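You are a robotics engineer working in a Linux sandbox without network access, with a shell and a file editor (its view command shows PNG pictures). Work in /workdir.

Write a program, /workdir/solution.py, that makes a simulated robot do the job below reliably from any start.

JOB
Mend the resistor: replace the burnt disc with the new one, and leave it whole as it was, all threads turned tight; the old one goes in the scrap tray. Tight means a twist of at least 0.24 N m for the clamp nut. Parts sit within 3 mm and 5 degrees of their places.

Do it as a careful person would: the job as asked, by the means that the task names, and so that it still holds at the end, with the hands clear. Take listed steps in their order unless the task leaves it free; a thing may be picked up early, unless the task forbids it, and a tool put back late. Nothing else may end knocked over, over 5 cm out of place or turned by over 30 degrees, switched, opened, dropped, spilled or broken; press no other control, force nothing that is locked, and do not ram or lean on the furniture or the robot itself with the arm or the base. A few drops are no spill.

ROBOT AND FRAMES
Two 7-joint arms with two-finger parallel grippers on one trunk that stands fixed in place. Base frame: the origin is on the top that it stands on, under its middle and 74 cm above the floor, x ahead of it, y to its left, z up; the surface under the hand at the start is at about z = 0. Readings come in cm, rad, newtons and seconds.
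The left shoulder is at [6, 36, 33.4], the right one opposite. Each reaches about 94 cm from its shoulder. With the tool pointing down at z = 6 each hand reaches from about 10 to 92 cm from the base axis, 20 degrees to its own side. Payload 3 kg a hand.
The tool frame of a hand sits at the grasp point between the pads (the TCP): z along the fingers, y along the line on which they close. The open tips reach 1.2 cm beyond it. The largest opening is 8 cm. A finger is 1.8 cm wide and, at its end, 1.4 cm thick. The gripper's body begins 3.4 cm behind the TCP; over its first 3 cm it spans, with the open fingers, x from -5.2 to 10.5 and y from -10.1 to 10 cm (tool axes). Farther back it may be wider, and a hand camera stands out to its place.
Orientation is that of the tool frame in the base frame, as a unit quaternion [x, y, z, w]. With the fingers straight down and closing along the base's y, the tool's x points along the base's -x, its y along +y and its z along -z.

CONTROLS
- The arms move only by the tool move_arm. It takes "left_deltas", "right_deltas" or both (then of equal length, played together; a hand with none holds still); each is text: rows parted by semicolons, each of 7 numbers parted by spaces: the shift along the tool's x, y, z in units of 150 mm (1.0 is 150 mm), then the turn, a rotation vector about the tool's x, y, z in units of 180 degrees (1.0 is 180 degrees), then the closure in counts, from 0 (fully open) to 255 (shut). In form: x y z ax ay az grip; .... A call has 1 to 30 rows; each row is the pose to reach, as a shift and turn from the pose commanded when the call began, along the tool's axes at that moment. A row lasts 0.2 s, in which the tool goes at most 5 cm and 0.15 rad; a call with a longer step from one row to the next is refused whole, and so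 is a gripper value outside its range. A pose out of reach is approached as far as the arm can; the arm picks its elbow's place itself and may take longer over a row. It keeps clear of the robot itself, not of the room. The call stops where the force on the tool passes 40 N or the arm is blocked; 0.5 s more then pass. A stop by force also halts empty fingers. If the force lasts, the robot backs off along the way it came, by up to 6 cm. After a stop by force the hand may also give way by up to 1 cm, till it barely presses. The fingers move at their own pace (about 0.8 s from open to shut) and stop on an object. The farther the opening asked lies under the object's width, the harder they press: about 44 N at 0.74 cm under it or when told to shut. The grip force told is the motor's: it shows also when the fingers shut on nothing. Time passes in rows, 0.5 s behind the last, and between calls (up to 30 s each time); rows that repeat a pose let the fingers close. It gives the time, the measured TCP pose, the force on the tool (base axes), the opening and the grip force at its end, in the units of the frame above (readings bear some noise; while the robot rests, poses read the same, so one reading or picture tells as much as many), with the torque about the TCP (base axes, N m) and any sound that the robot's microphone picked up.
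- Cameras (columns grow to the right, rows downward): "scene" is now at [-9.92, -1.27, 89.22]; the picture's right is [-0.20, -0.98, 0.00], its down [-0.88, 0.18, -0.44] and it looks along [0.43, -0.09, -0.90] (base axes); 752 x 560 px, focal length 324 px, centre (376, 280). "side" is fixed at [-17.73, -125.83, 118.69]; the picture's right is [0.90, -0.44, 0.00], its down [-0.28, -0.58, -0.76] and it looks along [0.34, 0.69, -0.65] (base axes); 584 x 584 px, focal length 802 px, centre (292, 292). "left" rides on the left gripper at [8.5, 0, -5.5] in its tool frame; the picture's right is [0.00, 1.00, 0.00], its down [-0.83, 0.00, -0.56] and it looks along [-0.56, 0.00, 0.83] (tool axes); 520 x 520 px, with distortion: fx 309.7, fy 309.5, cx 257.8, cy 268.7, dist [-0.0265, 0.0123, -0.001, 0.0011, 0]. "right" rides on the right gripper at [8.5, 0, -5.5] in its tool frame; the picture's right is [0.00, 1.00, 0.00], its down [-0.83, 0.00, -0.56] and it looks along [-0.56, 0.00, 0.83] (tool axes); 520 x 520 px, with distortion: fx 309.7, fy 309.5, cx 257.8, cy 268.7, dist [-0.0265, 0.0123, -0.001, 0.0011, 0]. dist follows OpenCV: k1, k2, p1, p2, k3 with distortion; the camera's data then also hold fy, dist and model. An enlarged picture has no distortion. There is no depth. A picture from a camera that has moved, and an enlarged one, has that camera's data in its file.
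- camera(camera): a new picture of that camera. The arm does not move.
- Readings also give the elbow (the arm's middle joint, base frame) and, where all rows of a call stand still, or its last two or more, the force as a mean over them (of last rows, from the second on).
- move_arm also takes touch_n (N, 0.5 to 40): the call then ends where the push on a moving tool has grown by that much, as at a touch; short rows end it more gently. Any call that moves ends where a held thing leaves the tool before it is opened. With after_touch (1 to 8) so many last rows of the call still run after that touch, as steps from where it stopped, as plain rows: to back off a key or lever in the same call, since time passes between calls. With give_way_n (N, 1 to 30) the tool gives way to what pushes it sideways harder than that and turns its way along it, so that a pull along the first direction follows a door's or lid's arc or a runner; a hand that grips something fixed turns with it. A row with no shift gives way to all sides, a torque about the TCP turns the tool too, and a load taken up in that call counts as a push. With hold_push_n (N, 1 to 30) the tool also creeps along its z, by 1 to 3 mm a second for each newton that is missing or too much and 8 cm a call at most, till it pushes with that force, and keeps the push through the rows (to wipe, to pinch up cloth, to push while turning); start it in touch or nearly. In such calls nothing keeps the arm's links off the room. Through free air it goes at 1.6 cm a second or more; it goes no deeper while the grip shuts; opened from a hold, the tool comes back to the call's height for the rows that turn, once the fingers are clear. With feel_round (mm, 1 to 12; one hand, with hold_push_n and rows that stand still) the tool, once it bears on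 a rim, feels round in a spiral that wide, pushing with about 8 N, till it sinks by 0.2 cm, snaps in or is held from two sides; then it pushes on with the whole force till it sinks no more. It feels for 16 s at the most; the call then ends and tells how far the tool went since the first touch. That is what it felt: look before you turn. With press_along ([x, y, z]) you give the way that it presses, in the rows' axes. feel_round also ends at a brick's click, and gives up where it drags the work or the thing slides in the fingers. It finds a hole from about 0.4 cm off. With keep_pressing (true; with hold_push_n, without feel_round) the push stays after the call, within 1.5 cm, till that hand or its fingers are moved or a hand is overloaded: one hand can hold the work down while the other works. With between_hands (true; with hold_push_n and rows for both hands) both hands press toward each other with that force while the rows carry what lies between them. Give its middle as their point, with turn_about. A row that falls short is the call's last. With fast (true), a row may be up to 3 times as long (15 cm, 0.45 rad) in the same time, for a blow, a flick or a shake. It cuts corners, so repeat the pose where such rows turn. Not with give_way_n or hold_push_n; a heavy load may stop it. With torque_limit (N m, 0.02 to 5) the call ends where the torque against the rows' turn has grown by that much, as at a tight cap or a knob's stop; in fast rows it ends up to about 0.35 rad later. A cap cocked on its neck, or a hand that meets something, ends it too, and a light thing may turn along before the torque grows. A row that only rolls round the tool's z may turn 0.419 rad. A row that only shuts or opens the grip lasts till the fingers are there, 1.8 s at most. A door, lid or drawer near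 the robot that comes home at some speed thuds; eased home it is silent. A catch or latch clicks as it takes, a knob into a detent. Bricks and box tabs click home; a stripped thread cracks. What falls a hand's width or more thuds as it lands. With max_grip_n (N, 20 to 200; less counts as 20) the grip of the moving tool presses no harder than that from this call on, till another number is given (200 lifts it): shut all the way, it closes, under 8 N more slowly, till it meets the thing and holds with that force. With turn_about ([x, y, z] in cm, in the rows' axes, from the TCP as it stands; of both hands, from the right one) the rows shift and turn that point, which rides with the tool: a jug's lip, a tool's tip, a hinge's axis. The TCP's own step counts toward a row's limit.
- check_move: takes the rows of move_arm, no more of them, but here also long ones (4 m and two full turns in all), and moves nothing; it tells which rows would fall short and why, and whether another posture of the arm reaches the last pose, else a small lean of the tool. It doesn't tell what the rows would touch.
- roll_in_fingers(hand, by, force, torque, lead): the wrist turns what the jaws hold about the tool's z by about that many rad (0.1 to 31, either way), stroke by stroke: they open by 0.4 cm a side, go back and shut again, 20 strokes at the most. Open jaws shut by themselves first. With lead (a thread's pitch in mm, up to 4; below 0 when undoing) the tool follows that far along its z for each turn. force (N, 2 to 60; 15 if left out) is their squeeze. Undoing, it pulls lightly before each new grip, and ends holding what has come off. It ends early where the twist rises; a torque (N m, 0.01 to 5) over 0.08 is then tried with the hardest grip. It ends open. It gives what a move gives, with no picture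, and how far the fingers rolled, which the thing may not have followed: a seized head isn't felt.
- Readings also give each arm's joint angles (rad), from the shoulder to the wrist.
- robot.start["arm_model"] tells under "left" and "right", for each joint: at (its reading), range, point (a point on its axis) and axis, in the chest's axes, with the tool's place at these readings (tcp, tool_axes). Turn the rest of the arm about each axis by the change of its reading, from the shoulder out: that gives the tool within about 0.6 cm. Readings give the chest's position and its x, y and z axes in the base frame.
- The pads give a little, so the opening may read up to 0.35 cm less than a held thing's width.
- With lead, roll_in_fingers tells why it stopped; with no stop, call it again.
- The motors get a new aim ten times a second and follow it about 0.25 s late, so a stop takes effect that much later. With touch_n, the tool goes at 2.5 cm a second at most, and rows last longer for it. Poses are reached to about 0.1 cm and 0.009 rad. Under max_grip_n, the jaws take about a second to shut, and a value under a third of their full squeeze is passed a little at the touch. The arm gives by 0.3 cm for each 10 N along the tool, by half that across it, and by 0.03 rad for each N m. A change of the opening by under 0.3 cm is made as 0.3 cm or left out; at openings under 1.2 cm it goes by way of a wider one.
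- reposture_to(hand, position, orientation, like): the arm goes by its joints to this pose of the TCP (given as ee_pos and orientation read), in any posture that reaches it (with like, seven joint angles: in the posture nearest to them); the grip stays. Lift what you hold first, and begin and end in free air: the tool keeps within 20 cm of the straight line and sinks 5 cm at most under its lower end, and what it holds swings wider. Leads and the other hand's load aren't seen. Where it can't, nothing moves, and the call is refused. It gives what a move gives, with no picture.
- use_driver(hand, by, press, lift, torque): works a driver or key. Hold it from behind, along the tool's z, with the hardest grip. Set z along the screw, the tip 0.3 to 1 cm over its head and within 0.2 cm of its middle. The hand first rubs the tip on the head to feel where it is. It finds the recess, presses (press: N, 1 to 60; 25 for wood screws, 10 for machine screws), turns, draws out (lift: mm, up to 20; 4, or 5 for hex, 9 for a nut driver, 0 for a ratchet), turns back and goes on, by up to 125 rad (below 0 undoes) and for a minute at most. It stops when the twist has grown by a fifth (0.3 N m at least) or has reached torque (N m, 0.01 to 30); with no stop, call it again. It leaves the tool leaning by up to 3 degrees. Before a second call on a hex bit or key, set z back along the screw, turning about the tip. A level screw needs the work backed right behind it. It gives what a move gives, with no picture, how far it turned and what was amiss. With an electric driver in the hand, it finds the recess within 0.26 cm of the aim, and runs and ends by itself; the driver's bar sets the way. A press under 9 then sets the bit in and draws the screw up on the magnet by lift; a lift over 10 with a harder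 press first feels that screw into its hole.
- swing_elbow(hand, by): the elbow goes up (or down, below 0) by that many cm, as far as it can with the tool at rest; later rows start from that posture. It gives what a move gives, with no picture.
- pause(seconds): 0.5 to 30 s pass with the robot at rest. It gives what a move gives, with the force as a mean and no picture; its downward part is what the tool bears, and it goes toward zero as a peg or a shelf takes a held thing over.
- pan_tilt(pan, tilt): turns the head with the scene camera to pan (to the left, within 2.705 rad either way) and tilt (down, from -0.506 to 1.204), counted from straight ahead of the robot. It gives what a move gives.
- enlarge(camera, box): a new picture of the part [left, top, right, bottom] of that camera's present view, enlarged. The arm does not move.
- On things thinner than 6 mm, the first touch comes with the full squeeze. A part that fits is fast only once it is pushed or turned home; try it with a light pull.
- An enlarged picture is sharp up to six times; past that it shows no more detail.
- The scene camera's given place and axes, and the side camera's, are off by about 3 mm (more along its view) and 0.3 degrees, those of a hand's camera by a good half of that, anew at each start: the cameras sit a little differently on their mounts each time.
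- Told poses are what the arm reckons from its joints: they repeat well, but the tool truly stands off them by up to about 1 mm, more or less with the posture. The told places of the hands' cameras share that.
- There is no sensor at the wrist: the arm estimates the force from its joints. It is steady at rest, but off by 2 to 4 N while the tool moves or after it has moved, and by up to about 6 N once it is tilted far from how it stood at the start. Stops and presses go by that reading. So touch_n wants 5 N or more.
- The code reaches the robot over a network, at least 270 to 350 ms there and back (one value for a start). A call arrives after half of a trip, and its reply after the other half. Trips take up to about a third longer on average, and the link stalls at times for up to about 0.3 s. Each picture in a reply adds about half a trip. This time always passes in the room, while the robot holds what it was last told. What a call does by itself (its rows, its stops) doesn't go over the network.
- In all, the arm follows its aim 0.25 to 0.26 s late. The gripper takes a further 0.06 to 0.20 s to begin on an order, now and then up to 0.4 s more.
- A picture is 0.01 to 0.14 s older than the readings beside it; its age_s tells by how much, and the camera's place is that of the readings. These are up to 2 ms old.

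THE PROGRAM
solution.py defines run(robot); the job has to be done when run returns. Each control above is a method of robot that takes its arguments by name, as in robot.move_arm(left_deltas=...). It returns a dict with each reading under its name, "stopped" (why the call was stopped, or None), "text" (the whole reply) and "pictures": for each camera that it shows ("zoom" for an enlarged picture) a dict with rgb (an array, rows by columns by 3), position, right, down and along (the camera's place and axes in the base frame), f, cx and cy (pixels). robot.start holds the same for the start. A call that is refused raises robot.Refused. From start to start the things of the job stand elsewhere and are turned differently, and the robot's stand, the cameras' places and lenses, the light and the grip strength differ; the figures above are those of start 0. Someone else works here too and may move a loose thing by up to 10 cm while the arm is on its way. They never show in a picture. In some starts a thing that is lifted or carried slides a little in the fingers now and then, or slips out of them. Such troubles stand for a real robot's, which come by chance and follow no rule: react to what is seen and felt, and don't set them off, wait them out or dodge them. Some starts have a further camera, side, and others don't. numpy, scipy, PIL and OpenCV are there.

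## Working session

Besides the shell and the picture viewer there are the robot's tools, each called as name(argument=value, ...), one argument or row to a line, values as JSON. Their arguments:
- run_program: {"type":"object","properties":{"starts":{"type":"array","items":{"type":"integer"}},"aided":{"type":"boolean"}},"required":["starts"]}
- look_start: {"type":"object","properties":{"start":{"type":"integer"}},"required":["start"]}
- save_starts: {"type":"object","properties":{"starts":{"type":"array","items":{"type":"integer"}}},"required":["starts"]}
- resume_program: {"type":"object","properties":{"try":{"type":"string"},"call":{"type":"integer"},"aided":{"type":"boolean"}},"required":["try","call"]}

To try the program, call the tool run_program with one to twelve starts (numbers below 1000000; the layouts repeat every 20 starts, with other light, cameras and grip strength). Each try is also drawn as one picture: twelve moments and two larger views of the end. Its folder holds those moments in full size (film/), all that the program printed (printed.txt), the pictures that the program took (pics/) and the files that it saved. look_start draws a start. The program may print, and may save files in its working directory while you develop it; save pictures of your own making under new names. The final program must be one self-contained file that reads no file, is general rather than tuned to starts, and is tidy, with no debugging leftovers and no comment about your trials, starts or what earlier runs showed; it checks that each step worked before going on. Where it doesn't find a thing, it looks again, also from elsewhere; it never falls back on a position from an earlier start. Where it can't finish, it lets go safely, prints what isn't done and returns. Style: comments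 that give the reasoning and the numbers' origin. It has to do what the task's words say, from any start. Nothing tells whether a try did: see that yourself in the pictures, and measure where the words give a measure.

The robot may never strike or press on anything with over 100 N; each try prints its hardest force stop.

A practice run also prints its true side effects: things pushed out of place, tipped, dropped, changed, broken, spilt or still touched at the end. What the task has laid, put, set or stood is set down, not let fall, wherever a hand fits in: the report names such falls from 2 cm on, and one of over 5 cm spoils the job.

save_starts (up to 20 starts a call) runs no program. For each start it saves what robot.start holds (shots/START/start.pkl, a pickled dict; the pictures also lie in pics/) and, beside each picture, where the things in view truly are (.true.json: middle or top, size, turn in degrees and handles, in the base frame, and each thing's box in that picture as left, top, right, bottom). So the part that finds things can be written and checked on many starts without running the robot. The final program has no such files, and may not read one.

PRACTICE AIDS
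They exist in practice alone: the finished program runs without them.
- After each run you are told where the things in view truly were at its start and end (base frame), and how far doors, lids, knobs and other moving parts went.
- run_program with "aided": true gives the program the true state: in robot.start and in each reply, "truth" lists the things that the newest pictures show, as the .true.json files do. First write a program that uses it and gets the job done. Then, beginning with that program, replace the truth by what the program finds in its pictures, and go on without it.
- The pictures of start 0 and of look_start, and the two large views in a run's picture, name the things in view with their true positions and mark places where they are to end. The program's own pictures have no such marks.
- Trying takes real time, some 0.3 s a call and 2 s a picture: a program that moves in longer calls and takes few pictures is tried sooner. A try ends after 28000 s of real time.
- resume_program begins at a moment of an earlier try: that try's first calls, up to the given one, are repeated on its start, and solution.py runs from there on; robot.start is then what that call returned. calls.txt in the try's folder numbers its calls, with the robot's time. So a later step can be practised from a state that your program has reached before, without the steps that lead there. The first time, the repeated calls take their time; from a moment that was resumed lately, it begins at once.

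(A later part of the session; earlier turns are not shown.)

View /workdir/tmp/m0.png

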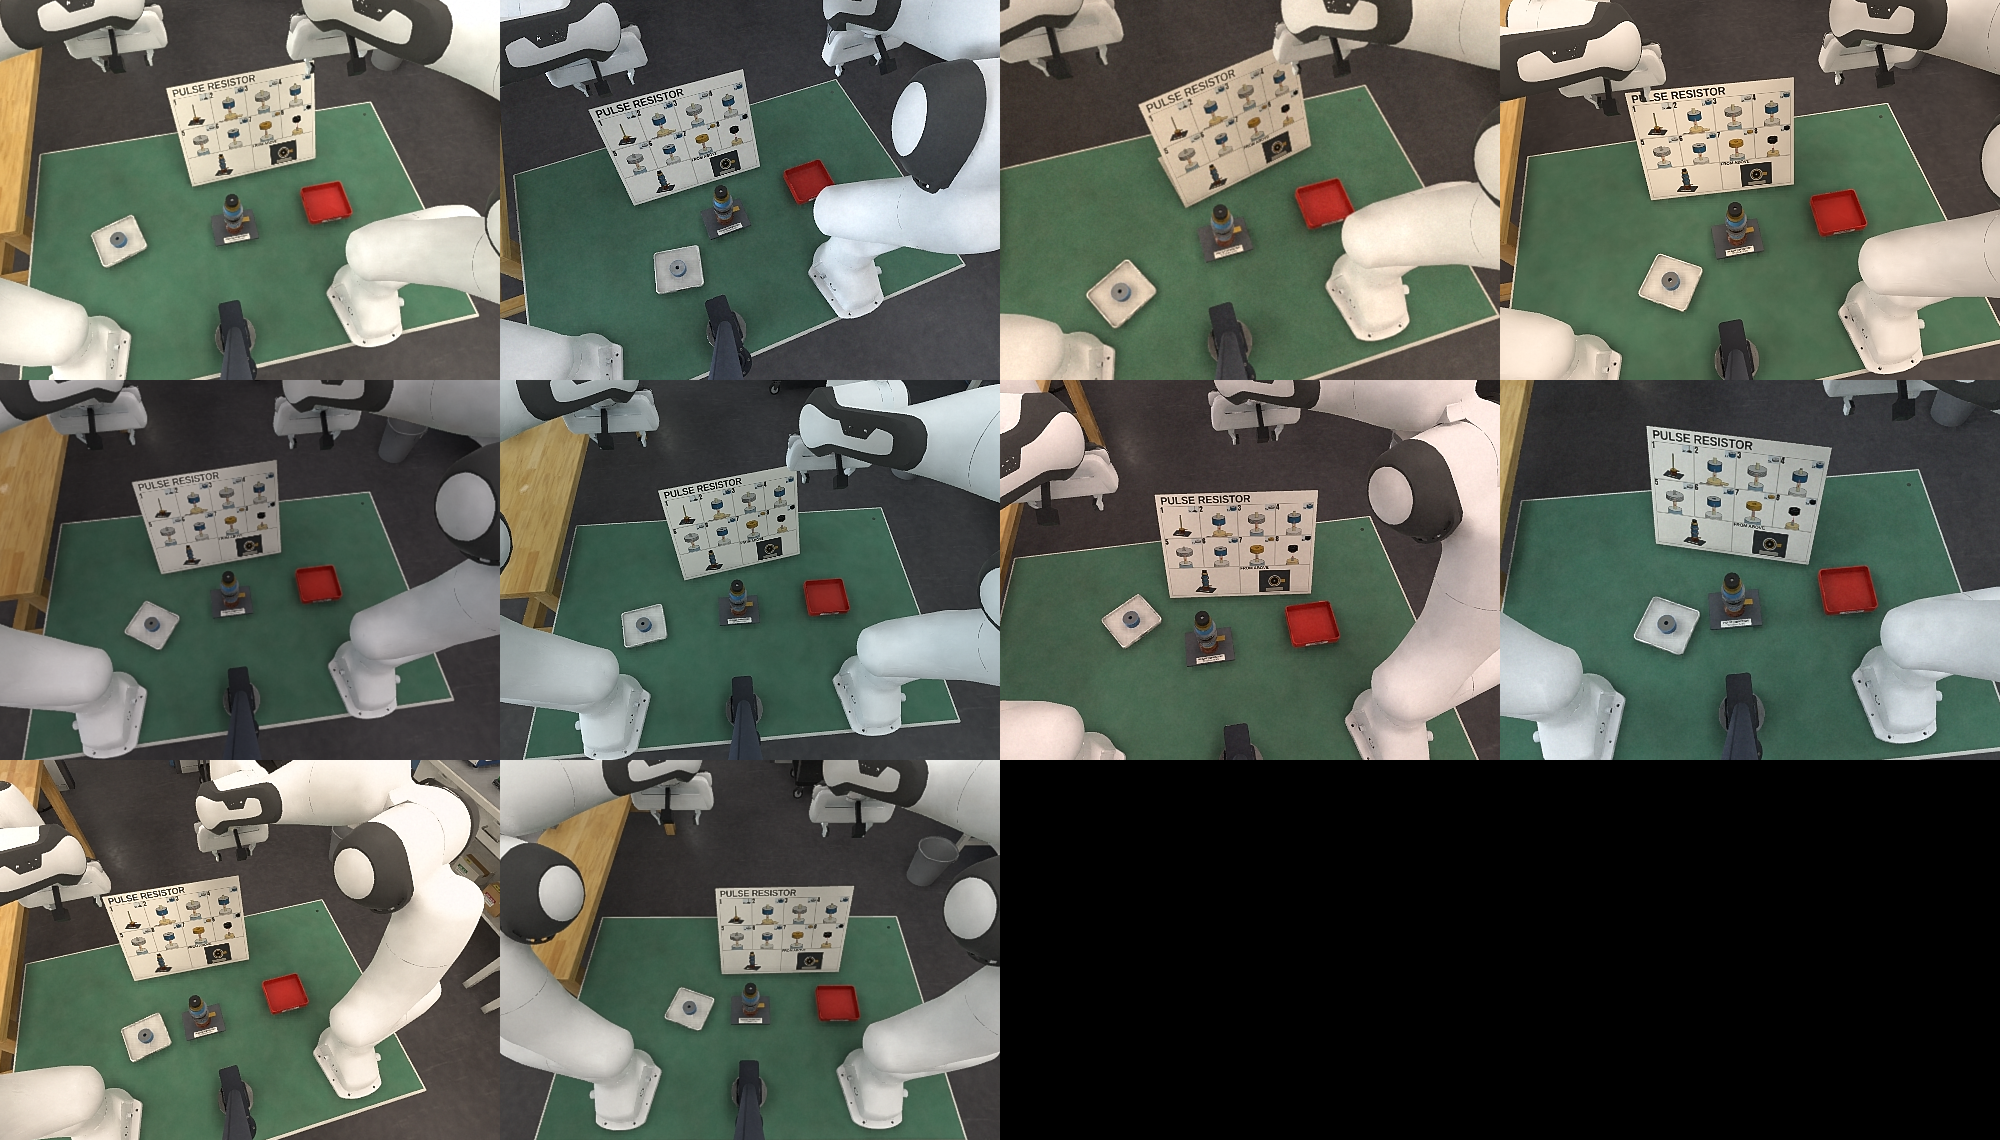

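View /workdir/tmp/m1.png

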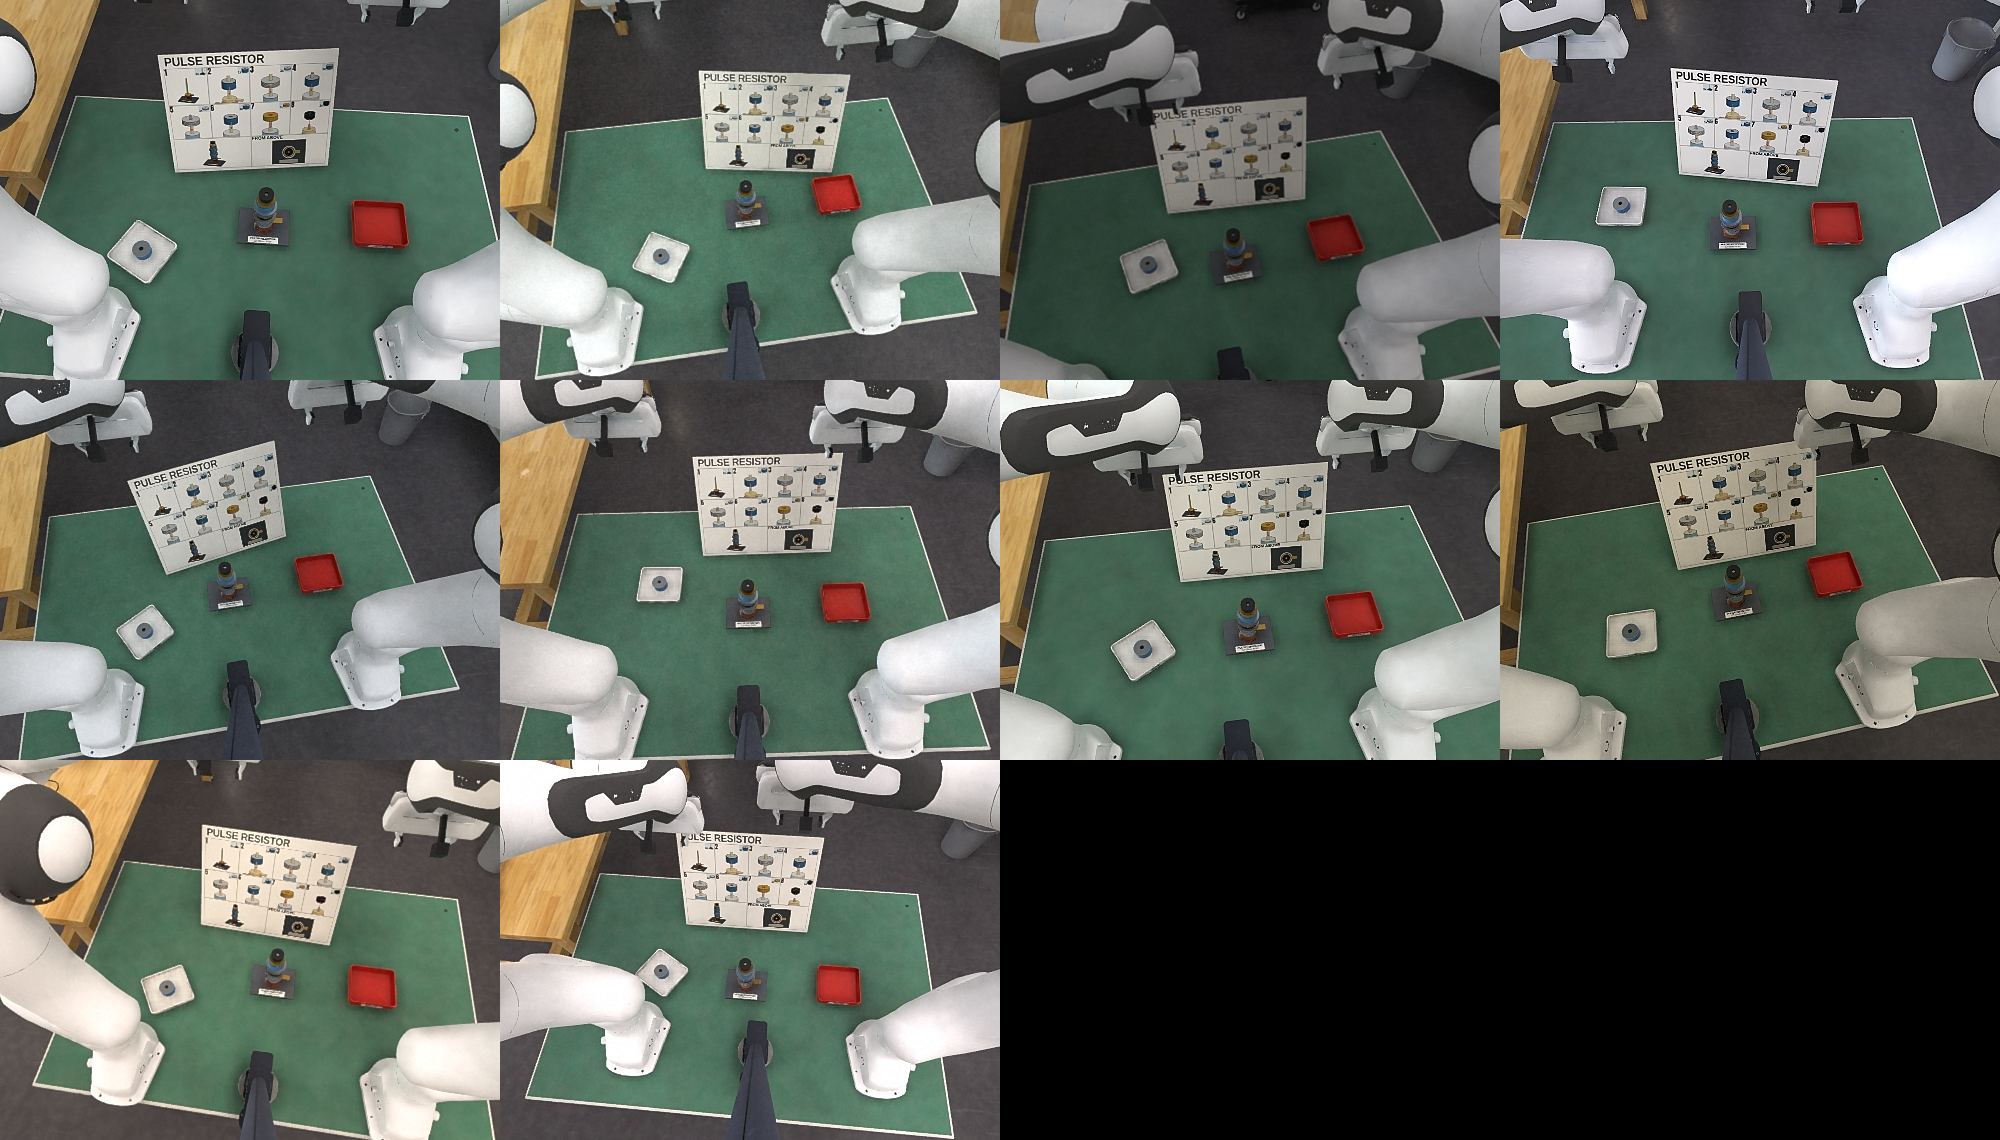

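```bash
cd /workdir; cat > solution.py <<'EOF'
import numpy as np, pickle
from scipy.spatial.transform import Rotation as Rot

def pose(r,h): return np.array(r[h+'_ee_pos'],float), Rot.from_quat(r[h+'_orientation'])
class A:
    def __init__(s,robot): s.robot=robot; s.r=robot.start; s.grip={'left':0,'right':0}
    def go(s,h,p,R,**kw):
        p0,R0=pose(s.r,h)
        d=R0.inv().apply(np.array(p)-p0); w=(R0.inv()*R).as_rotvec()
        n=int(max(np.linalg.norm(d)/3.5,np.linalg.norm(w)/0.12))+1
        if n>30:
            s.go(h,(p0+p)/2,R0*Rot.from_rotvec(w/2)); return s.go(h,p,R)
        rows=[' '.join('%.5f'%v for v in [*(d*k/n/15),*(w*k/n/np.pi)])+' %d'%s.grip[h] for k in range(1,n+1)]
        s.r=s.robot.move_arm(**{h+'_deltas':';'.join(rows)},**kw)
        print(s.r['text'], list(s.r['pictures']))
        return s.r
def down(yaw,pitch=0): return Rot.from_euler('z',yaw,degrees=True)*Rot.from_quat([0,1,0,0])*Rot.from_euler('y',pitch,degrees=True)
def run(robot):
    a=A(robot)
    print([k for k in dir(robot) if not k.startswith('_')])
    r=robot.enlarge(camera='scene',box=[290,110,450,255]); print(r['text'], r.keys(), {k:v for k,v in r['pictures']['zoom'].items() if k!='rgb'}, r['pictures']['zoom']['rgb'].shape)
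    robot.enlarge(camera='scene',box=[320,235,400,315])
    robot.enlarge(camera='side',box=[200,240,310,350])
    a.go('right',[31,-5.5,36],down(0))
    a.go('right',[31,-5.5,22],down(0))
    robot.enlarge(camera='right',box=[160,160,360,360])
    a.go('right',[25,-5.5,22],down(0))
    a.go('right',[24,-5.5,17],down(0,-20))
    robot.enlarge(camera='right',box=[130,100,390,360])
    a.go('right',[24,-5.5,30],down(0))
    a.go('right',[40,-15,36],down(0,-25))
EOF
```

```text
(no output)
```

run_program(
  starts=[0],
  aided=true,
)

```text
start 0: the program ran to its end; ended at 13 s after 11 calls; force stops 0; side effects: none; picture: runs/002_start0/film.png
truly, at the start (base frame, cm): blue disc middle [31.0, -5.5, 6.1], turned -90.0 degrees; cooling fin middle [31.0, -5.5, 7.9], turned -90.0 degrees; new disc middle [33.5, 28.3, 1.5], turned 18.0 degrees; cooling fin middle [31.0, -5.5, 11.5], turned -90.0 degrees; blue disc middle [31.0, -5.5, 13.3], turned -90.0 degrees; brass pressure plate middle [31.0, -5.5, 15.0], turned -90.0 degrees; clamp nut middle [31.0, -5.5, 16.5], turned -90.0 degrees; burnt disc middle [31.0, -5.5, 9.7], turned -90.0 degrees; pulse scrap top [33.0, -34.5, 0.4], turned -90.0 degrees; leaflet middle [58.9, -15.3, 13.3], turned -86.0 degrees; scrap tray middle [33.0, -34.5, 1.5], turned -90.0 degrees
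truly, at the end (base frame, cm): blue disc middle [31.0, -5.5, 6.1], turned -90.0 degrees; cooling fin middle [31.0, -5.5, 7.9], turned -90.0 degrees; new disc middle [33.5, 28.3, 1.5], turned 18.0 degrees; cooling fin middle [31.0, -5.5, 11.5], turned -90.0 degrees; blue disc middle [31.0, -5.5, 13.3], turned -90.0 degrees; brass pressure plate middle [31.0, -5.5, 15.0], turned -90.0 degrees; clamp nut middle [31.0, -5.5, 16.5], turned -90.0 degrees; burnt disc middle [31.0, -5.5, 9.7], turned -90.0 degrees; pulse scrap top [33.0, -34.5, 0.4], turned -90.0 degrees; leaflet middle [58.9, -15.3, 13.3], turned -86.0 degrees; resistor foot middle [31.0, -5.5, 8.5], turned -90.0 degrees; scrap tray middle [33.0, -34.5, 1.5], turned -90.0 degrees
t axes: [[1.0, 0.0, 0.0], [0.0, 1.0, 0.0], [0.0, 0.0, 1.0]]
head pan, tilt: [-0.206, 1.114] []
t: 9.1
left_ee_pos: [58.57, 12.52, 38.82]
left_orientation: [0.0, 1.0, 0.0, 0.0]
left_force: [0.2, 0.2, -0.1]
left_ft_torque: [-0.06, -0.04, 0.06]
left_gripper_width: 8.0
left_finger_force: 0.1
left_joint angles: [0.318, 0.051, 0.105, 1.861, -0.005, 1.232, 0.424]
left_elbow: [14.99, 32.09, 64.49]
right_ee_pos: [24.01, -5.38, 16.98]
right_orientation: [-0.001, 0.985, -0.001, 0.17]
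right_force: [-0.3, 0.8, 0.1]
right_ft_torque: [0.14, -0.1, 0.01]
right_gripper_width: 8.0
right_finger_force: 0.1
right_joint angles: [0.258, -0.492, 1.052, 2.95, 0.276, 0.361, 1.023]
right_elbow: [-6.78, -32.0, 63.21]
right joints allow a turn about the tool's z of: [1.571, -5.411]
chest position: [0.0, -0.01, 33.4]
chest axes: [[1.0, 0.0, 0.0], [0.0, 1.0, 0.0], [0.0, 0.0, 1.0]]
head pan, tilt: [-0.206, 1.114] []
t: 11.3
left_ee_pos: [58.56, 12.51, 38.83]
left_orientation: [0.0, 1.0, 0.0, 0.0]
left_force: [0.0, 0.4, 0.0]
left_ft_torque: [-0.07, -0.05, 0.05]
left_gripper_width: 8.0
left_finger_force: 0.1
left_joint angles: [0.318, 0.051, 0.105, 1.861, -0.005, 1.23, 0.424]
left_elbow: [14.99, 32.09, 64.49]
right_ee_pos: [24.01, -5.6, 30.03]
right_orientation: [-0.004, 1.0, 0.002, 0.004]
right_force: [-0.3, -0.5, 0.3]
right_ft_torque: [0.32, -0.15, 0.08]
right_gripper_width: 8.0
right_finger_force: 0.1
right_joint angles: [0.459, -0.675, 0.56, 2.702, 0.386, 1.063, 0.714]
right_elbow: [-8.8, -38.39, 62.39]
right joints allow a turn about the tool's z of: [1.92, -5.585]
chest position: [0.0, -0.01, 33.4]
chest axes: [[1.0, 0.0, 0.0], [0.0, 1.0, 0.0], [0.0, 0.0, 1.0]]
head pan, tilt: [-0.206, 1.114] []
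t: 13.3
left_ee_pos: [58.57, 12.52, 38.83]
left_orientation: [0.0, 1.0, 0.0, 0.0]
left_force: [0.3, 0.3, 0.1]
left_ft_torque: [-0.08, -0.01, 0.07]
left_gripper_width: 8.0
left_finger_force: 0.0
left_joint angles: [0.318, 0.051, 0.105, 1.861, -0.005, 1.23, 0.424]
left_elbow: [14.99, 32.09, 64.49]
right_ee_pos: [39.95, -15.04, 35.88]
right_orientation: [0.001, 0.978, -0.002, 0.211]
right_force: [-2.0, -1.0, 0.6]
right_ft_torque: [0.17, -0.23, 0.16]
right_gripper_width: 8.0
right_finger_force: 0.1
right_joint angles: [0.185, -0.73, 0.436, 2.742, 0.087, 0.719, 0.517]
right_elbow: [-9.9, -35.41, 61.89]
right joints allow a turn about the tool's z of: [2.094, -5.061]
chest position: [0.0, -0.01, 33.4]
chest axes: [[1.0, 0.0, 0.0], [0.0, 1.0, 0.0], [0.0, 0.0, 1.0]]
head pan, tilt: [-0.206, 1.114] []
```

```bash
cd /workdir; ls -R runs/002_start0; cat runs/002_start0/calls.txt | cut -c1-200; head -c 2500 runs/002_start0/printed.txt
```

```text
runs/002_start0:
calls.txt
film
film.png
pics
printed.txt
solution.py

runs/002_start0/film:
00_0s.png
01_0s.png
02_6s.png
03_6s.png
04_6s.png
05_6s.png
06_11s.png
07_11s.png
08_11s.png
09_11s.png
10_13s.png
11_13s.png

runs/002_start0/pics:
000_left.json
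000_left.png
000_right.json
000_right.png
000_scene.json
000_scene.png
000_side.json
000_side.png
001_zoom.json
001_zoom.png
002_zoom.json
002_zoom.png
003_zoom.json
003_zoom.png
007_zoom.json
007_zoom.png
010_zoom.json
010_zoom.png
1 0.2 s enlarge
2 0.7 s enlarge
3 1.3 s enlarge
4 4.2 s move_arm
5 5.8 s move_arm
6 6.2 s enlarge
7 7.7 s move_arm
8 9.1 s move_arm
9 9.4 s enlarge
10 11.3 s move_arm
11 13.3 s move_arm
['Refused', 'start']
3.86 times; it has an f, cx and cy of its own dict_keys(['stopped', 'text', '3.86 times; it has an f, cx and cy of its own', 'truth', 'pictures']) {'position': array([-9.92, -1.27, 89.22]), 'right': array([-0.2046, -0.9789,  0.    ]), 'down': array([-0.8784,  0.1836, -0.4412]), 'along': array([ 0.4318, -0.0902, -0.8974]), 'f': 1252.2, 'cx': 399.2, 'cy': 656.6, 'age_s': 0.048} (560, 752, 3)
t: 4.2
left_ee_pos: [58.57, 12.52, 38.82]
left_orientation: [0.0, 1.0, 0.0, 0.0]
left_force: [0.0, 0.1, -0.1]
left_ft_torque: [0.01, 0.0, -0.01]
left_gripper_width: 8.0
left_finger_force: 0.1
left_joint angles: [0.318, 0.051, 0.105, 1.861, -0.005, 1.23, 0.424]
left_elbow: [14.99, 32.09, 64.49]
right_ee_pos: [30.97, -5.4, 35.95]
right_orientation: [0.001, 1.0, 0.0, 0.0]
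right_force: [-0.3, 0.6, -0.4]
right_ft_torque: [0.13, -0.16, 0.3]
right_gripper_width: 8.0
right_finger_force: 0.0
right_joint angles: [0.291, -0.572, 0.525, 2.482, 0.297, 1.185, 0.632]
right_elbow: [-5.89, -35.21, 63.81]
right joints allow a turn about the tool's z of: [1.92, -5.411]
chest position: [0.0, -0.01, 33.4]
chest axes: [[1.0, 0.0, 0.0], [0.0, 1.0, 0.0], [0.0, 0.0, 1.0]]
head pan, tilt: [-0.206, 1.114] []
t: 5.8
left_ee_pos: [58.56, 12.52, 38.83]
left_orientation: [0.0, 1.0, 0.0, 0.0]
left_force: [-0.6, 0.2, 0.4]
left_ft_torque: [-0.05, -0.08, -0.01]
left_gripper_width: 8.0
left_finger_force: 0.1
left_joint angles: [0.318, 0.051, 0.105, 1.861, -0.005, 1.23, 0.424]
left_elbow: [14.99, 32.09, 64.49]
right_ee_pos: [31.03, -5.58, 22.06]
right_orientation: [0.001, 1.0, 0.0, -0.001]
right_force: [0.3, -1.4, 0.5]
right_ft_torque: [0.31, 0.01, 0.03]
right_gripper_width: 8.0
right_finger_force: 0.0
right_joint angles: [0.269, -0.351, 0.642, 2.695, 0.305, 0.756, 0.658]
right_elbow: [0.19, -32.5, 65.4]
right joints allow a turn about the tool's z of: [1.92, -4.538]
chest position: [0.0, -0.01, 33.4]
chest axes: [[1.0, 0.0, 0.0], [0.0, 1.0, 0.0], [0.0, 0.0, 1.0]]
head pan, tilt: [-0.206, 1.114] []
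t: 7.7
left_ee_pos: [58.57, 12.51, 38.83]
left_orientation: [0.0, 1.0, 0.0, 0.0]
left_force: [0.0, 0.3, 0.0]
left_ft_torque: [-0.07, -0.04, 0.05]
left_gripper_width: 8.0
left_finger_force: 0.0
left_joint angles: [0.318, 0.051, 0.105, 1.861, -0.005, 1.232, 0.424]
left_elbow: [14.99, 32.09, 64.49]
right_ee_pos: [24.94, -5.6, 22.0]
right_orientation: [0.001, 1.0, 0.0, 0.002]
right_force: [-0.6, 0.0, -0.6]
right_ft_torque: [0.25, -0.21, 0.05]
right_gripper_width: 8.0
right_finger_force: 0.0
right
```

View /workdir/runs/002_start0/pics/001_zoom.png

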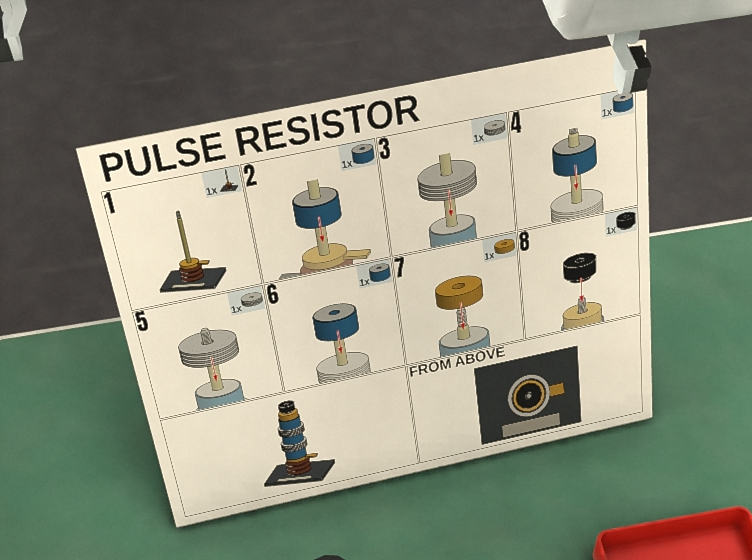

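View /workdir/runs/002_start0/pics/002_zoom.png

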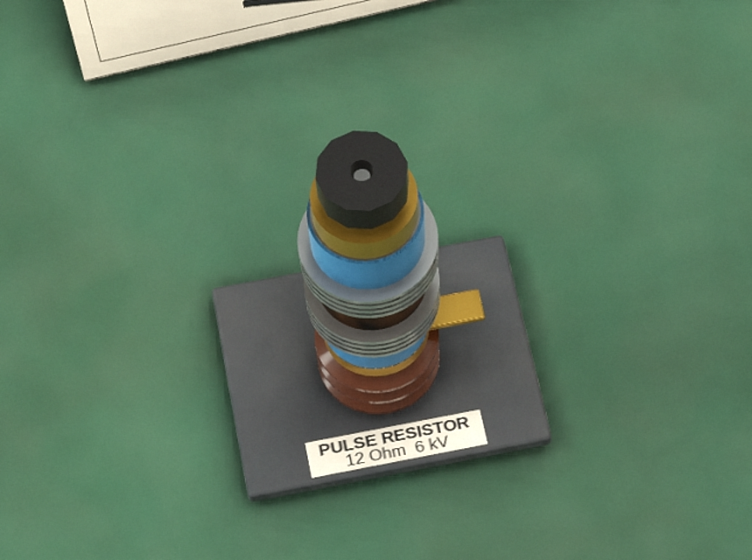

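View /workdir/runs/002_start0/pics/003_zoom.png

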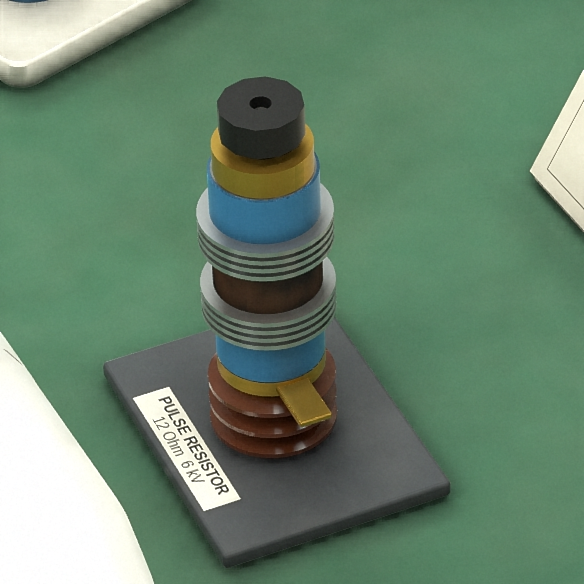

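View /workdir/runs/002_start0/pics/007_zoom.png

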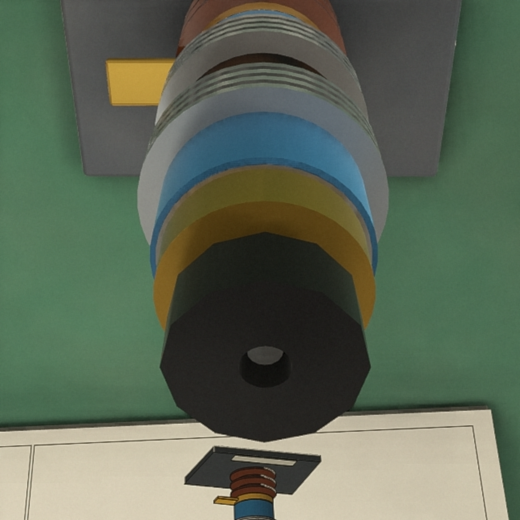

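View /workdir/runs/002_start0/pics/010_zoom.png

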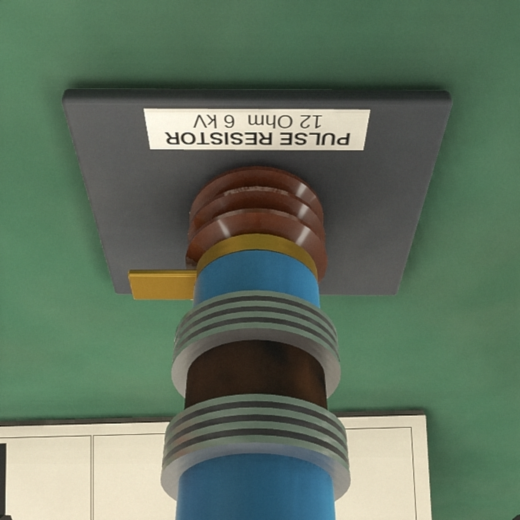

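```bash
cd /workdir; cat > lib0.py <<'EOF'
import numpy as np, pickle
from scipy.spatial.transform import Rotation as Rot
np.set_printoptions(precision=3,suppress=True,linewidth=150)
def pose(r,h): return np.array(r[h+'_ee_pos'],float), Rot.from_quat(r[h+'_orientation'])
def show(r,h,tag=''):
    t=[l for l in r['text'].split('\n') if not l.startswith(('left','right','chest','head','t:'))]
    print(tag,'t',r.get('t'),'p',r[h+'_ee_pos'],'q',r[h+'_orientation'],'F',r[h+'_force'],'T',r[h+'_ft_torque'],'w',r[h+'_gripper_width'],r[h+'_finger_force'],'j',r[h+'_joint angles'],'|',r['stopped'],t)
def truth(r):
    for t in r.get('truth',{}).get('things',[]) if isinstance(r.get('truth'),dict) else r.get('truth',[]):
        print('    ',t['name'],t.get('centre'),t.get('yaw'),t.get('tilt'))
class A:
    def __init__(s,robot):
        s.robot=robot; s.r=robot.start
        s.grip={h:(0 if s.r[h+'_finger_force']<3 else 255) for h in ('left','right')}
    def go(s,h,p,R,step=3.5,**kw):
        p0,R0=pose(s.r,h); p=np.array(p,float)
        d=R0.inv().apply(p-p0); w=(R0.inv()*R).as_rotvec()
        n=int(max(np.linalg.norm(d)/step,np.linalg.norm(w)/0.12))+1
        if n>30:
            s.go(h,(p0+p)/2,R0*Rot.from_rotvec(w/2),step,**kw); return s.go(h,p,R,step,**kw)
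        rows=[' '.join('%.5f'%v for v in [*(d*k/n/15),*(w*k/n/np.pi)])+' %d'%s.grip[h] for k in range(1,n+1)]
        s.r=s.robot.move_arm(**{h+'_deltas':';'.join(rows)},**kw)
        show(s.r,h,'go')
        return s.r
    def g(s,h,c,**kw):
        s.grip[h]=c
        s.r=s.robot.move_arm(**{h+'_deltas':'0 0 0 0 0 0 %d'%c},**kw); show(s.r,h,'grip'); return s.r
    def roll(s,h,**kw):
        s.r=s.robot.roll_in_fingers(hand=h,**kw); show(s.r,h,'roll'); return s.r
def down(yaw,pitch=0): return Rot.from_euler('z',yaw,degrees=True)*Rot.from_quat([0,1,0,0])*Rot.from_euler('y',pitch,degrees=True)
EOF
cat lib0.py > solution.py; cat >> solution.py <<'EOF'
def run(robot):
    a=A(robot)
    a.go('left',[45,22,40],down(0))
    a.go('right',[31,-5.5,36],down(0))
    a.go('right',[31,-5.5,24],down(0))
    a.go('left',[33,22,30],down(-90,-45))
    robot.camera(camera='left')
    robot.camera(camera='side')
    a.go('right',[31,-5.5,17.0],down(0),step=2)
    a.go('right',[31,-5.5,17.0],down(0))
    a.g('right',255)
    truth(robot.camera(camera='right'))
    for i in range(4):
        a.roll('right',by=-3.0,force=40,lead=-1.25,torque=1.0)
        truth(robot.camera(camera='right'))
EOF
```

```text
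(no output)
```

run_program(
  starts=[0],
  aided=true,
)

```text
start 0: the program ran to its end; ended at 108 s after 18 calls; force stops 0; side effects: none; picture: runs/003_start0/film.png
truly, at the start (base frame, cm): blue disc middle [31.0, -5.5, 6.1], turned -90.0 degrees; cooling fin middle [31.0, -5.5, 7.9], turned -90.0 degrees; new disc middle [33.5, 28.3, 1.5], turned 18.0 degrees; cooling fin middle [31.0, -5.5, 11.5], turned -90.0 degrees; blue disc middle [31.0, -5.5, 13.3], turned -90.0 degrees; brass pressure plate middle [31.0, -5.5, 15.0], turned -90.0 degrees; clamp nut middle [31.0, -5.5, 16.5], turned -90.0 degrees; burnt disc middle [31.0, -5.5, 9.7], turned -90.0 degrees; pulse scrap top [33.0, -34.5, 0.4], turned -90.0 degrees; leaflet middle [58.9, -15.3, 13.3], turned -86.0 degrees; scrap tray middle [33.0, -34.5, 1.5], turned -90.0 degrees
truly, at the end (base frame, cm): blue disc middle [31.0, -5.5, 6.1], turned -90.0 degrees; cooling fin middle [31.0, -5.5, 7.9], turned -90.0 degrees; new disc middle [33.5, 28.3, 1.5], turned 18.0 degrees; cooling fin middle [31.0, -5.5, 11.5], turned -90.0 degrees; blue disc middle [31.0, -5.5, 13.3], turned -90.0 degrees; brass pressure plate middle [31.0, -5.5, 15.0], turned -90.0 degrees; clamp nut middle [31.0, -5.5, 16.8], turned -123.0 degrees; burnt disc middle [31.0, -5.5, 9.7], turned -90.0 degrees; pulse scrap top [33.0, -34.5, 0.4], turned -90.0 degrees; resistor foot middle [31.0, -5.5, 8.5], turned -90.0 degrees; leaflet middle [58.9, -15.3, 13.3], turned -86.0 degrees; spares dish middle [33.5, 28.3, 0.8], turned -72.0 degrees; scrap tray middle [33.0, -34.5, 1.5], turned -90.0 degrees
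-90.0 None
     resistor foot [31.0, -5.5, 8.5] -90.0 0
     leaflet [58.9, -15.3, 13.3] -86.0 0
     spares dish [33.5, 28.3, 0.8] -72.0 0
     scrap tray [33.0, -34.5, 1.5] -90.0 0
roll t 46.9 p [31.02, -5.5, 17.08] q [0.926, 0.376, -0.001, -0.003] F [-0.6, -0.6, -0.2] T [0.18, -0.15, 0.08] w 5.14 0.0 j [0.723, -0.159, 0.169, 2.737, 0.063, 0.562, -3.077] | None ['fingers rolled: -3.002', 'strokes: 2']
     blue disc [31.0, -5.5, 6.1] -90.0 0
     cooling fin [31.0, -5.5, 7.9] -90.0 0
     new disc [33.5, 28.3, 1.5] 18.0 0
     cooling fin [31.0, -5.5, 11.5] -90.0 0
     blue disc [31.0, -5.5, 13.3] -90.0 0
     brass pressure plate [31.0, -5.5, 15.0] -90.0 0
     clamp nut [31.0, -5.5, 16.7] -106.0 0
     burnt disc [31.0, -5.5, 9.7] -90.0 0
     pulse scrap None -90.0 None
     resistor foot [31.0, -5.5, 8.5] -90.0 0
     leaflet [58.9, -15.3, 13.3] -86.0 0
     spares dish [33.5, 28.3, 0.8] -72.0 0
     scrap tray [33.0, -34.5, 1.5] -90.0 0
roll t 77.0 p [30.99, -5.52, 17.05] q [0.951, 0.309, -0.003, 0.002] F [1.4, 0.6, 0.4] T [0.02, 0.03, 0.1] w 5.02 0.1 j [0.728, -0.155, 0.164, 2.731, 0.047, 0.571, -2.92] | None ['fingers rolled: -3.002', 'strokes: 3']
     blue disc [31.0, -5.5, 6.1] -90.0 0
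     cooling fin [31.0, -5.5, 7.9] -90.0 0
     new disc [33.5, 28.3, 1.5] 18.0 0
     cooling fin [31.0, -5.5, 11.5] -90.0 0
     blue disc [31.0, -5.5, 13.3] -90.0 0
     brass pressure plate [31.0, -5.5, 15.0] -90.0 0
     clamp nut [31.0, -5.5, 16.7] 66.0 0
     burnt disc [31.0, -5.5, 9.7] -90.0 0
     pulse scrap None -90.0 None
     resistor foot [31.0, -5.5, 8.5] -90.0 0
     leaflet [58.9, -15.3, 13.3] -86.0 0
     spares dish [33.5, 28.3, 0.8] -72.0 0
     scrap tray [33.0, -34.5, 1.5] -90.0 0
roll t 107.0 p [30.99, -5.52, 17.06] q [0.969, 0.245, 0.004, 0.002] F [-0.5, 0.7, -0.6] T [0.13, -0.2, 0.21] w 5.14 0.1 j [0.724, -0.159, 0.169, 2.74, 0.037, 0.555, -2.775] | None ['fingers rolled: -3.002', 'strokes: 3']
     blue disc [31.0, -5.5, 6.1] -90.0 0
     cooling fin [31.0, -5.5, 7.9] -90.0 0
     new disc [33.5, 28.3, 1.5] 18.0 0
     cooling fin [31.0, -5.5, 11.5] -90.0 0
     blue disc [31.0, -5.5, 13.3] -90.0 0
     brass pressure plate [31.0, -5.5, 15.0] -90.0 0
     clamp nut [31.0, -5.5, 16.8] -123.0 0
     burnt disc [31.0, -5.5, 9.7] -90.0 0
     pulse scrap None -90.0 None
     resistor foot [31.0, -5.5, 8.5] -90.0 0
     leaflet [58.9, -15.3, 13.3] -86.0 0
     spares dish [33.5, 28.3, 0.8] -72.0 0
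     scrap tray [33.0, -34.5, 1.5] -90.0 0
```

```bash
cd /workdir; grep -v '^     ' runs/003_start0/printed.txt; grep 'clamp' runs/003_start0/printed.txt; ls runs/003_start0/pics/*.png; cat runs/003_start0/calls.txt
```

```text
go t 1.9 p [44.98, 22.0, 39.95] q [0.0, 1.0, -0.001, 0.001] F [1.1, 2.1, 0.6] T [-0.26, -0.15, 0.2] w 8.0 0.1 j [0.283, -0.452, 0.054, 2.356, 0.026, 1.236, 0.323] | None []
go t 4.7 p [30.95, -5.44, 35.97] q [0.001, 1.0, 0.0, 0.0] F [-0.1, -1.0, 0.0] T [0.27, -0.2, 0.24] w 8.0 0.0 j [0.293, -0.574, 0.525, 2.484, 0.297, 1.185, 0.632] | None []
go t 6.3 p [31.05, -5.57, 24.02] q [0.0, 1.0, 0.0, 0.0] F [0.1, 1.2, 1.2] T [0.1, -0.11, 0.21] w 8.0 0.2 j [0.279, -0.398, 0.623, 2.674, 0.312, 0.822, 0.648] | None []
go t 10.2 p [32.98, 21.96, 30.07] q [0.655, 0.652, -0.271, 0.27] F [0.8, 1.0, -0.3] T [-0.29, -0.37, 0.03] w 8.0 0.1 j [0.642, -0.988, -0.586, 3.03, 0.375, 0.838, -1.562] | None []
go t 12.9 p [31.01, -5.48, 16.99] q [0.001, 1.0, 0.0, 0.0] F [-0.3, 0.5, 0.5] T [0.15, -0.16, 0.14] w 8.0 0.0 j [0.223, -0.194, 0.7, 2.731, 0.232, 0.572, 0.719] | None []
go t 14.0 p [31.01, -5.48, 17.02] q [-0.004, 1.0, 0.0, 0.0] F [-1.0, 1.2, 1.0] T [0.1, -0.25, 0.18] w 8.0 0.0 j [0.225, -0.195, 0.698, 2.731, 0.232, 0.572, 0.709] | None []
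grip t 15.6 p [31.01, -5.52, 17.01] q [-0.004, 1.0, 0.0, 0.0] F [0.6, -1.3, 0.5] T [0.29, -0.01, 0.06] w 3.32 44.6 j [0.225, -0.195, 0.698, 2.731, 0.232, 0.572, 0.71] | None []
roll t 27.2 p [30.98, -5.52, 17.05] q [0.998, -0.067, 0.0, -0.005] F [0.3, 1.3, 0.4] T [0.01, 0.03, 0.13] w 5.12 0.1 j [0.602, -0.164, 0.298, 2.742, 0.099, 0.553, -2.196] | None ['fingers rolled: -3.002', 'strokes: 2']
roll t 46.9 p [31.02, -5.5, 17.08] q [0.926, 0.376, -0.001, -0.003] F [-0.6, -0.6, -0.2] T [0.18, -0.15, 0.08] w 5.14 0.0 j [0.723, -0.159, 0.169, 2.737, 0.063, 0.562, -3.077] | None ['fingers rolled: -3.002', 'strokes: 2']
roll t 77.0 p [30.99, -5.52, 17.05] q [0.951, 0.309, -0.003, 0.002] F [1.4, 0.6, 0.4] T [0.02, 0.03, 0.1] w 5.02 0.1 j [0.728, -0.155, 0.164, 2.731, 0.047, 0.571, -2.92] | None ['fingers rolled: -3.002', 'strokes: 3']
roll t 107.0 p [30.99, -5.52, 17.06] q [0.969, 0.245, 0.004, 0.002] F [-0.5, 0.7, -0.6] T [0.13, -0.2, 0.21] w 5.14 0.1 j [0.724, -0.159, 0.169, 2.74, 0.037, 0.555, -2.775] | None ['fingers rolled: -3.002', 'strokes: 3']
     clamp nut [31.0, -5.5, 16.5] -90.0 0
     clamp nut [31.0, -5.5, 16.6] 82.0 0
     clamp nut [31.0, -5.5, 16.7] -106.0 0
     clamp nut [31.0, -5.5, 16.7] 66.0 0
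     clamp nut [31.0, -5.5, 16.8] -123.0 0
runs/003_start0/pics/000_left.png
runs/003_start0/pics/000_right.png
runs/003_start0/pics/000_scene.png
runs/003_start0/pics/000_side.png
runs/003_start0/pics/006_left.png
runs/003_start0/pics/007_side.png
runs/003_start0/pics/012_right.png
runs/003_start0/pics/015_right.png
runs/003_start0/pics/018_right.png
runs/003_start0/pics/021_right.png
runs/003_start0/pics/024_right.png
1 1.9 s move_arm
2 4.7 s move_arm
3 6.3 s move_arm
4 10.2 s move_arm
5 10.6 s camera
6 11.1 s camera
7 12.9 s move_arm
8 14.0 s move_arm
9 15.6 s move_arm
10 16.0 s camera
11 27.2 s roll_in_fingers
12 27.6 s camera
13 46.9 s roll_in_fingers
14 47.3 s camera
15 77.0 s roll_in_fingers
16 77.4 s camera
17 107.0 s roll_in_fingers
18 107.5 s camera
```

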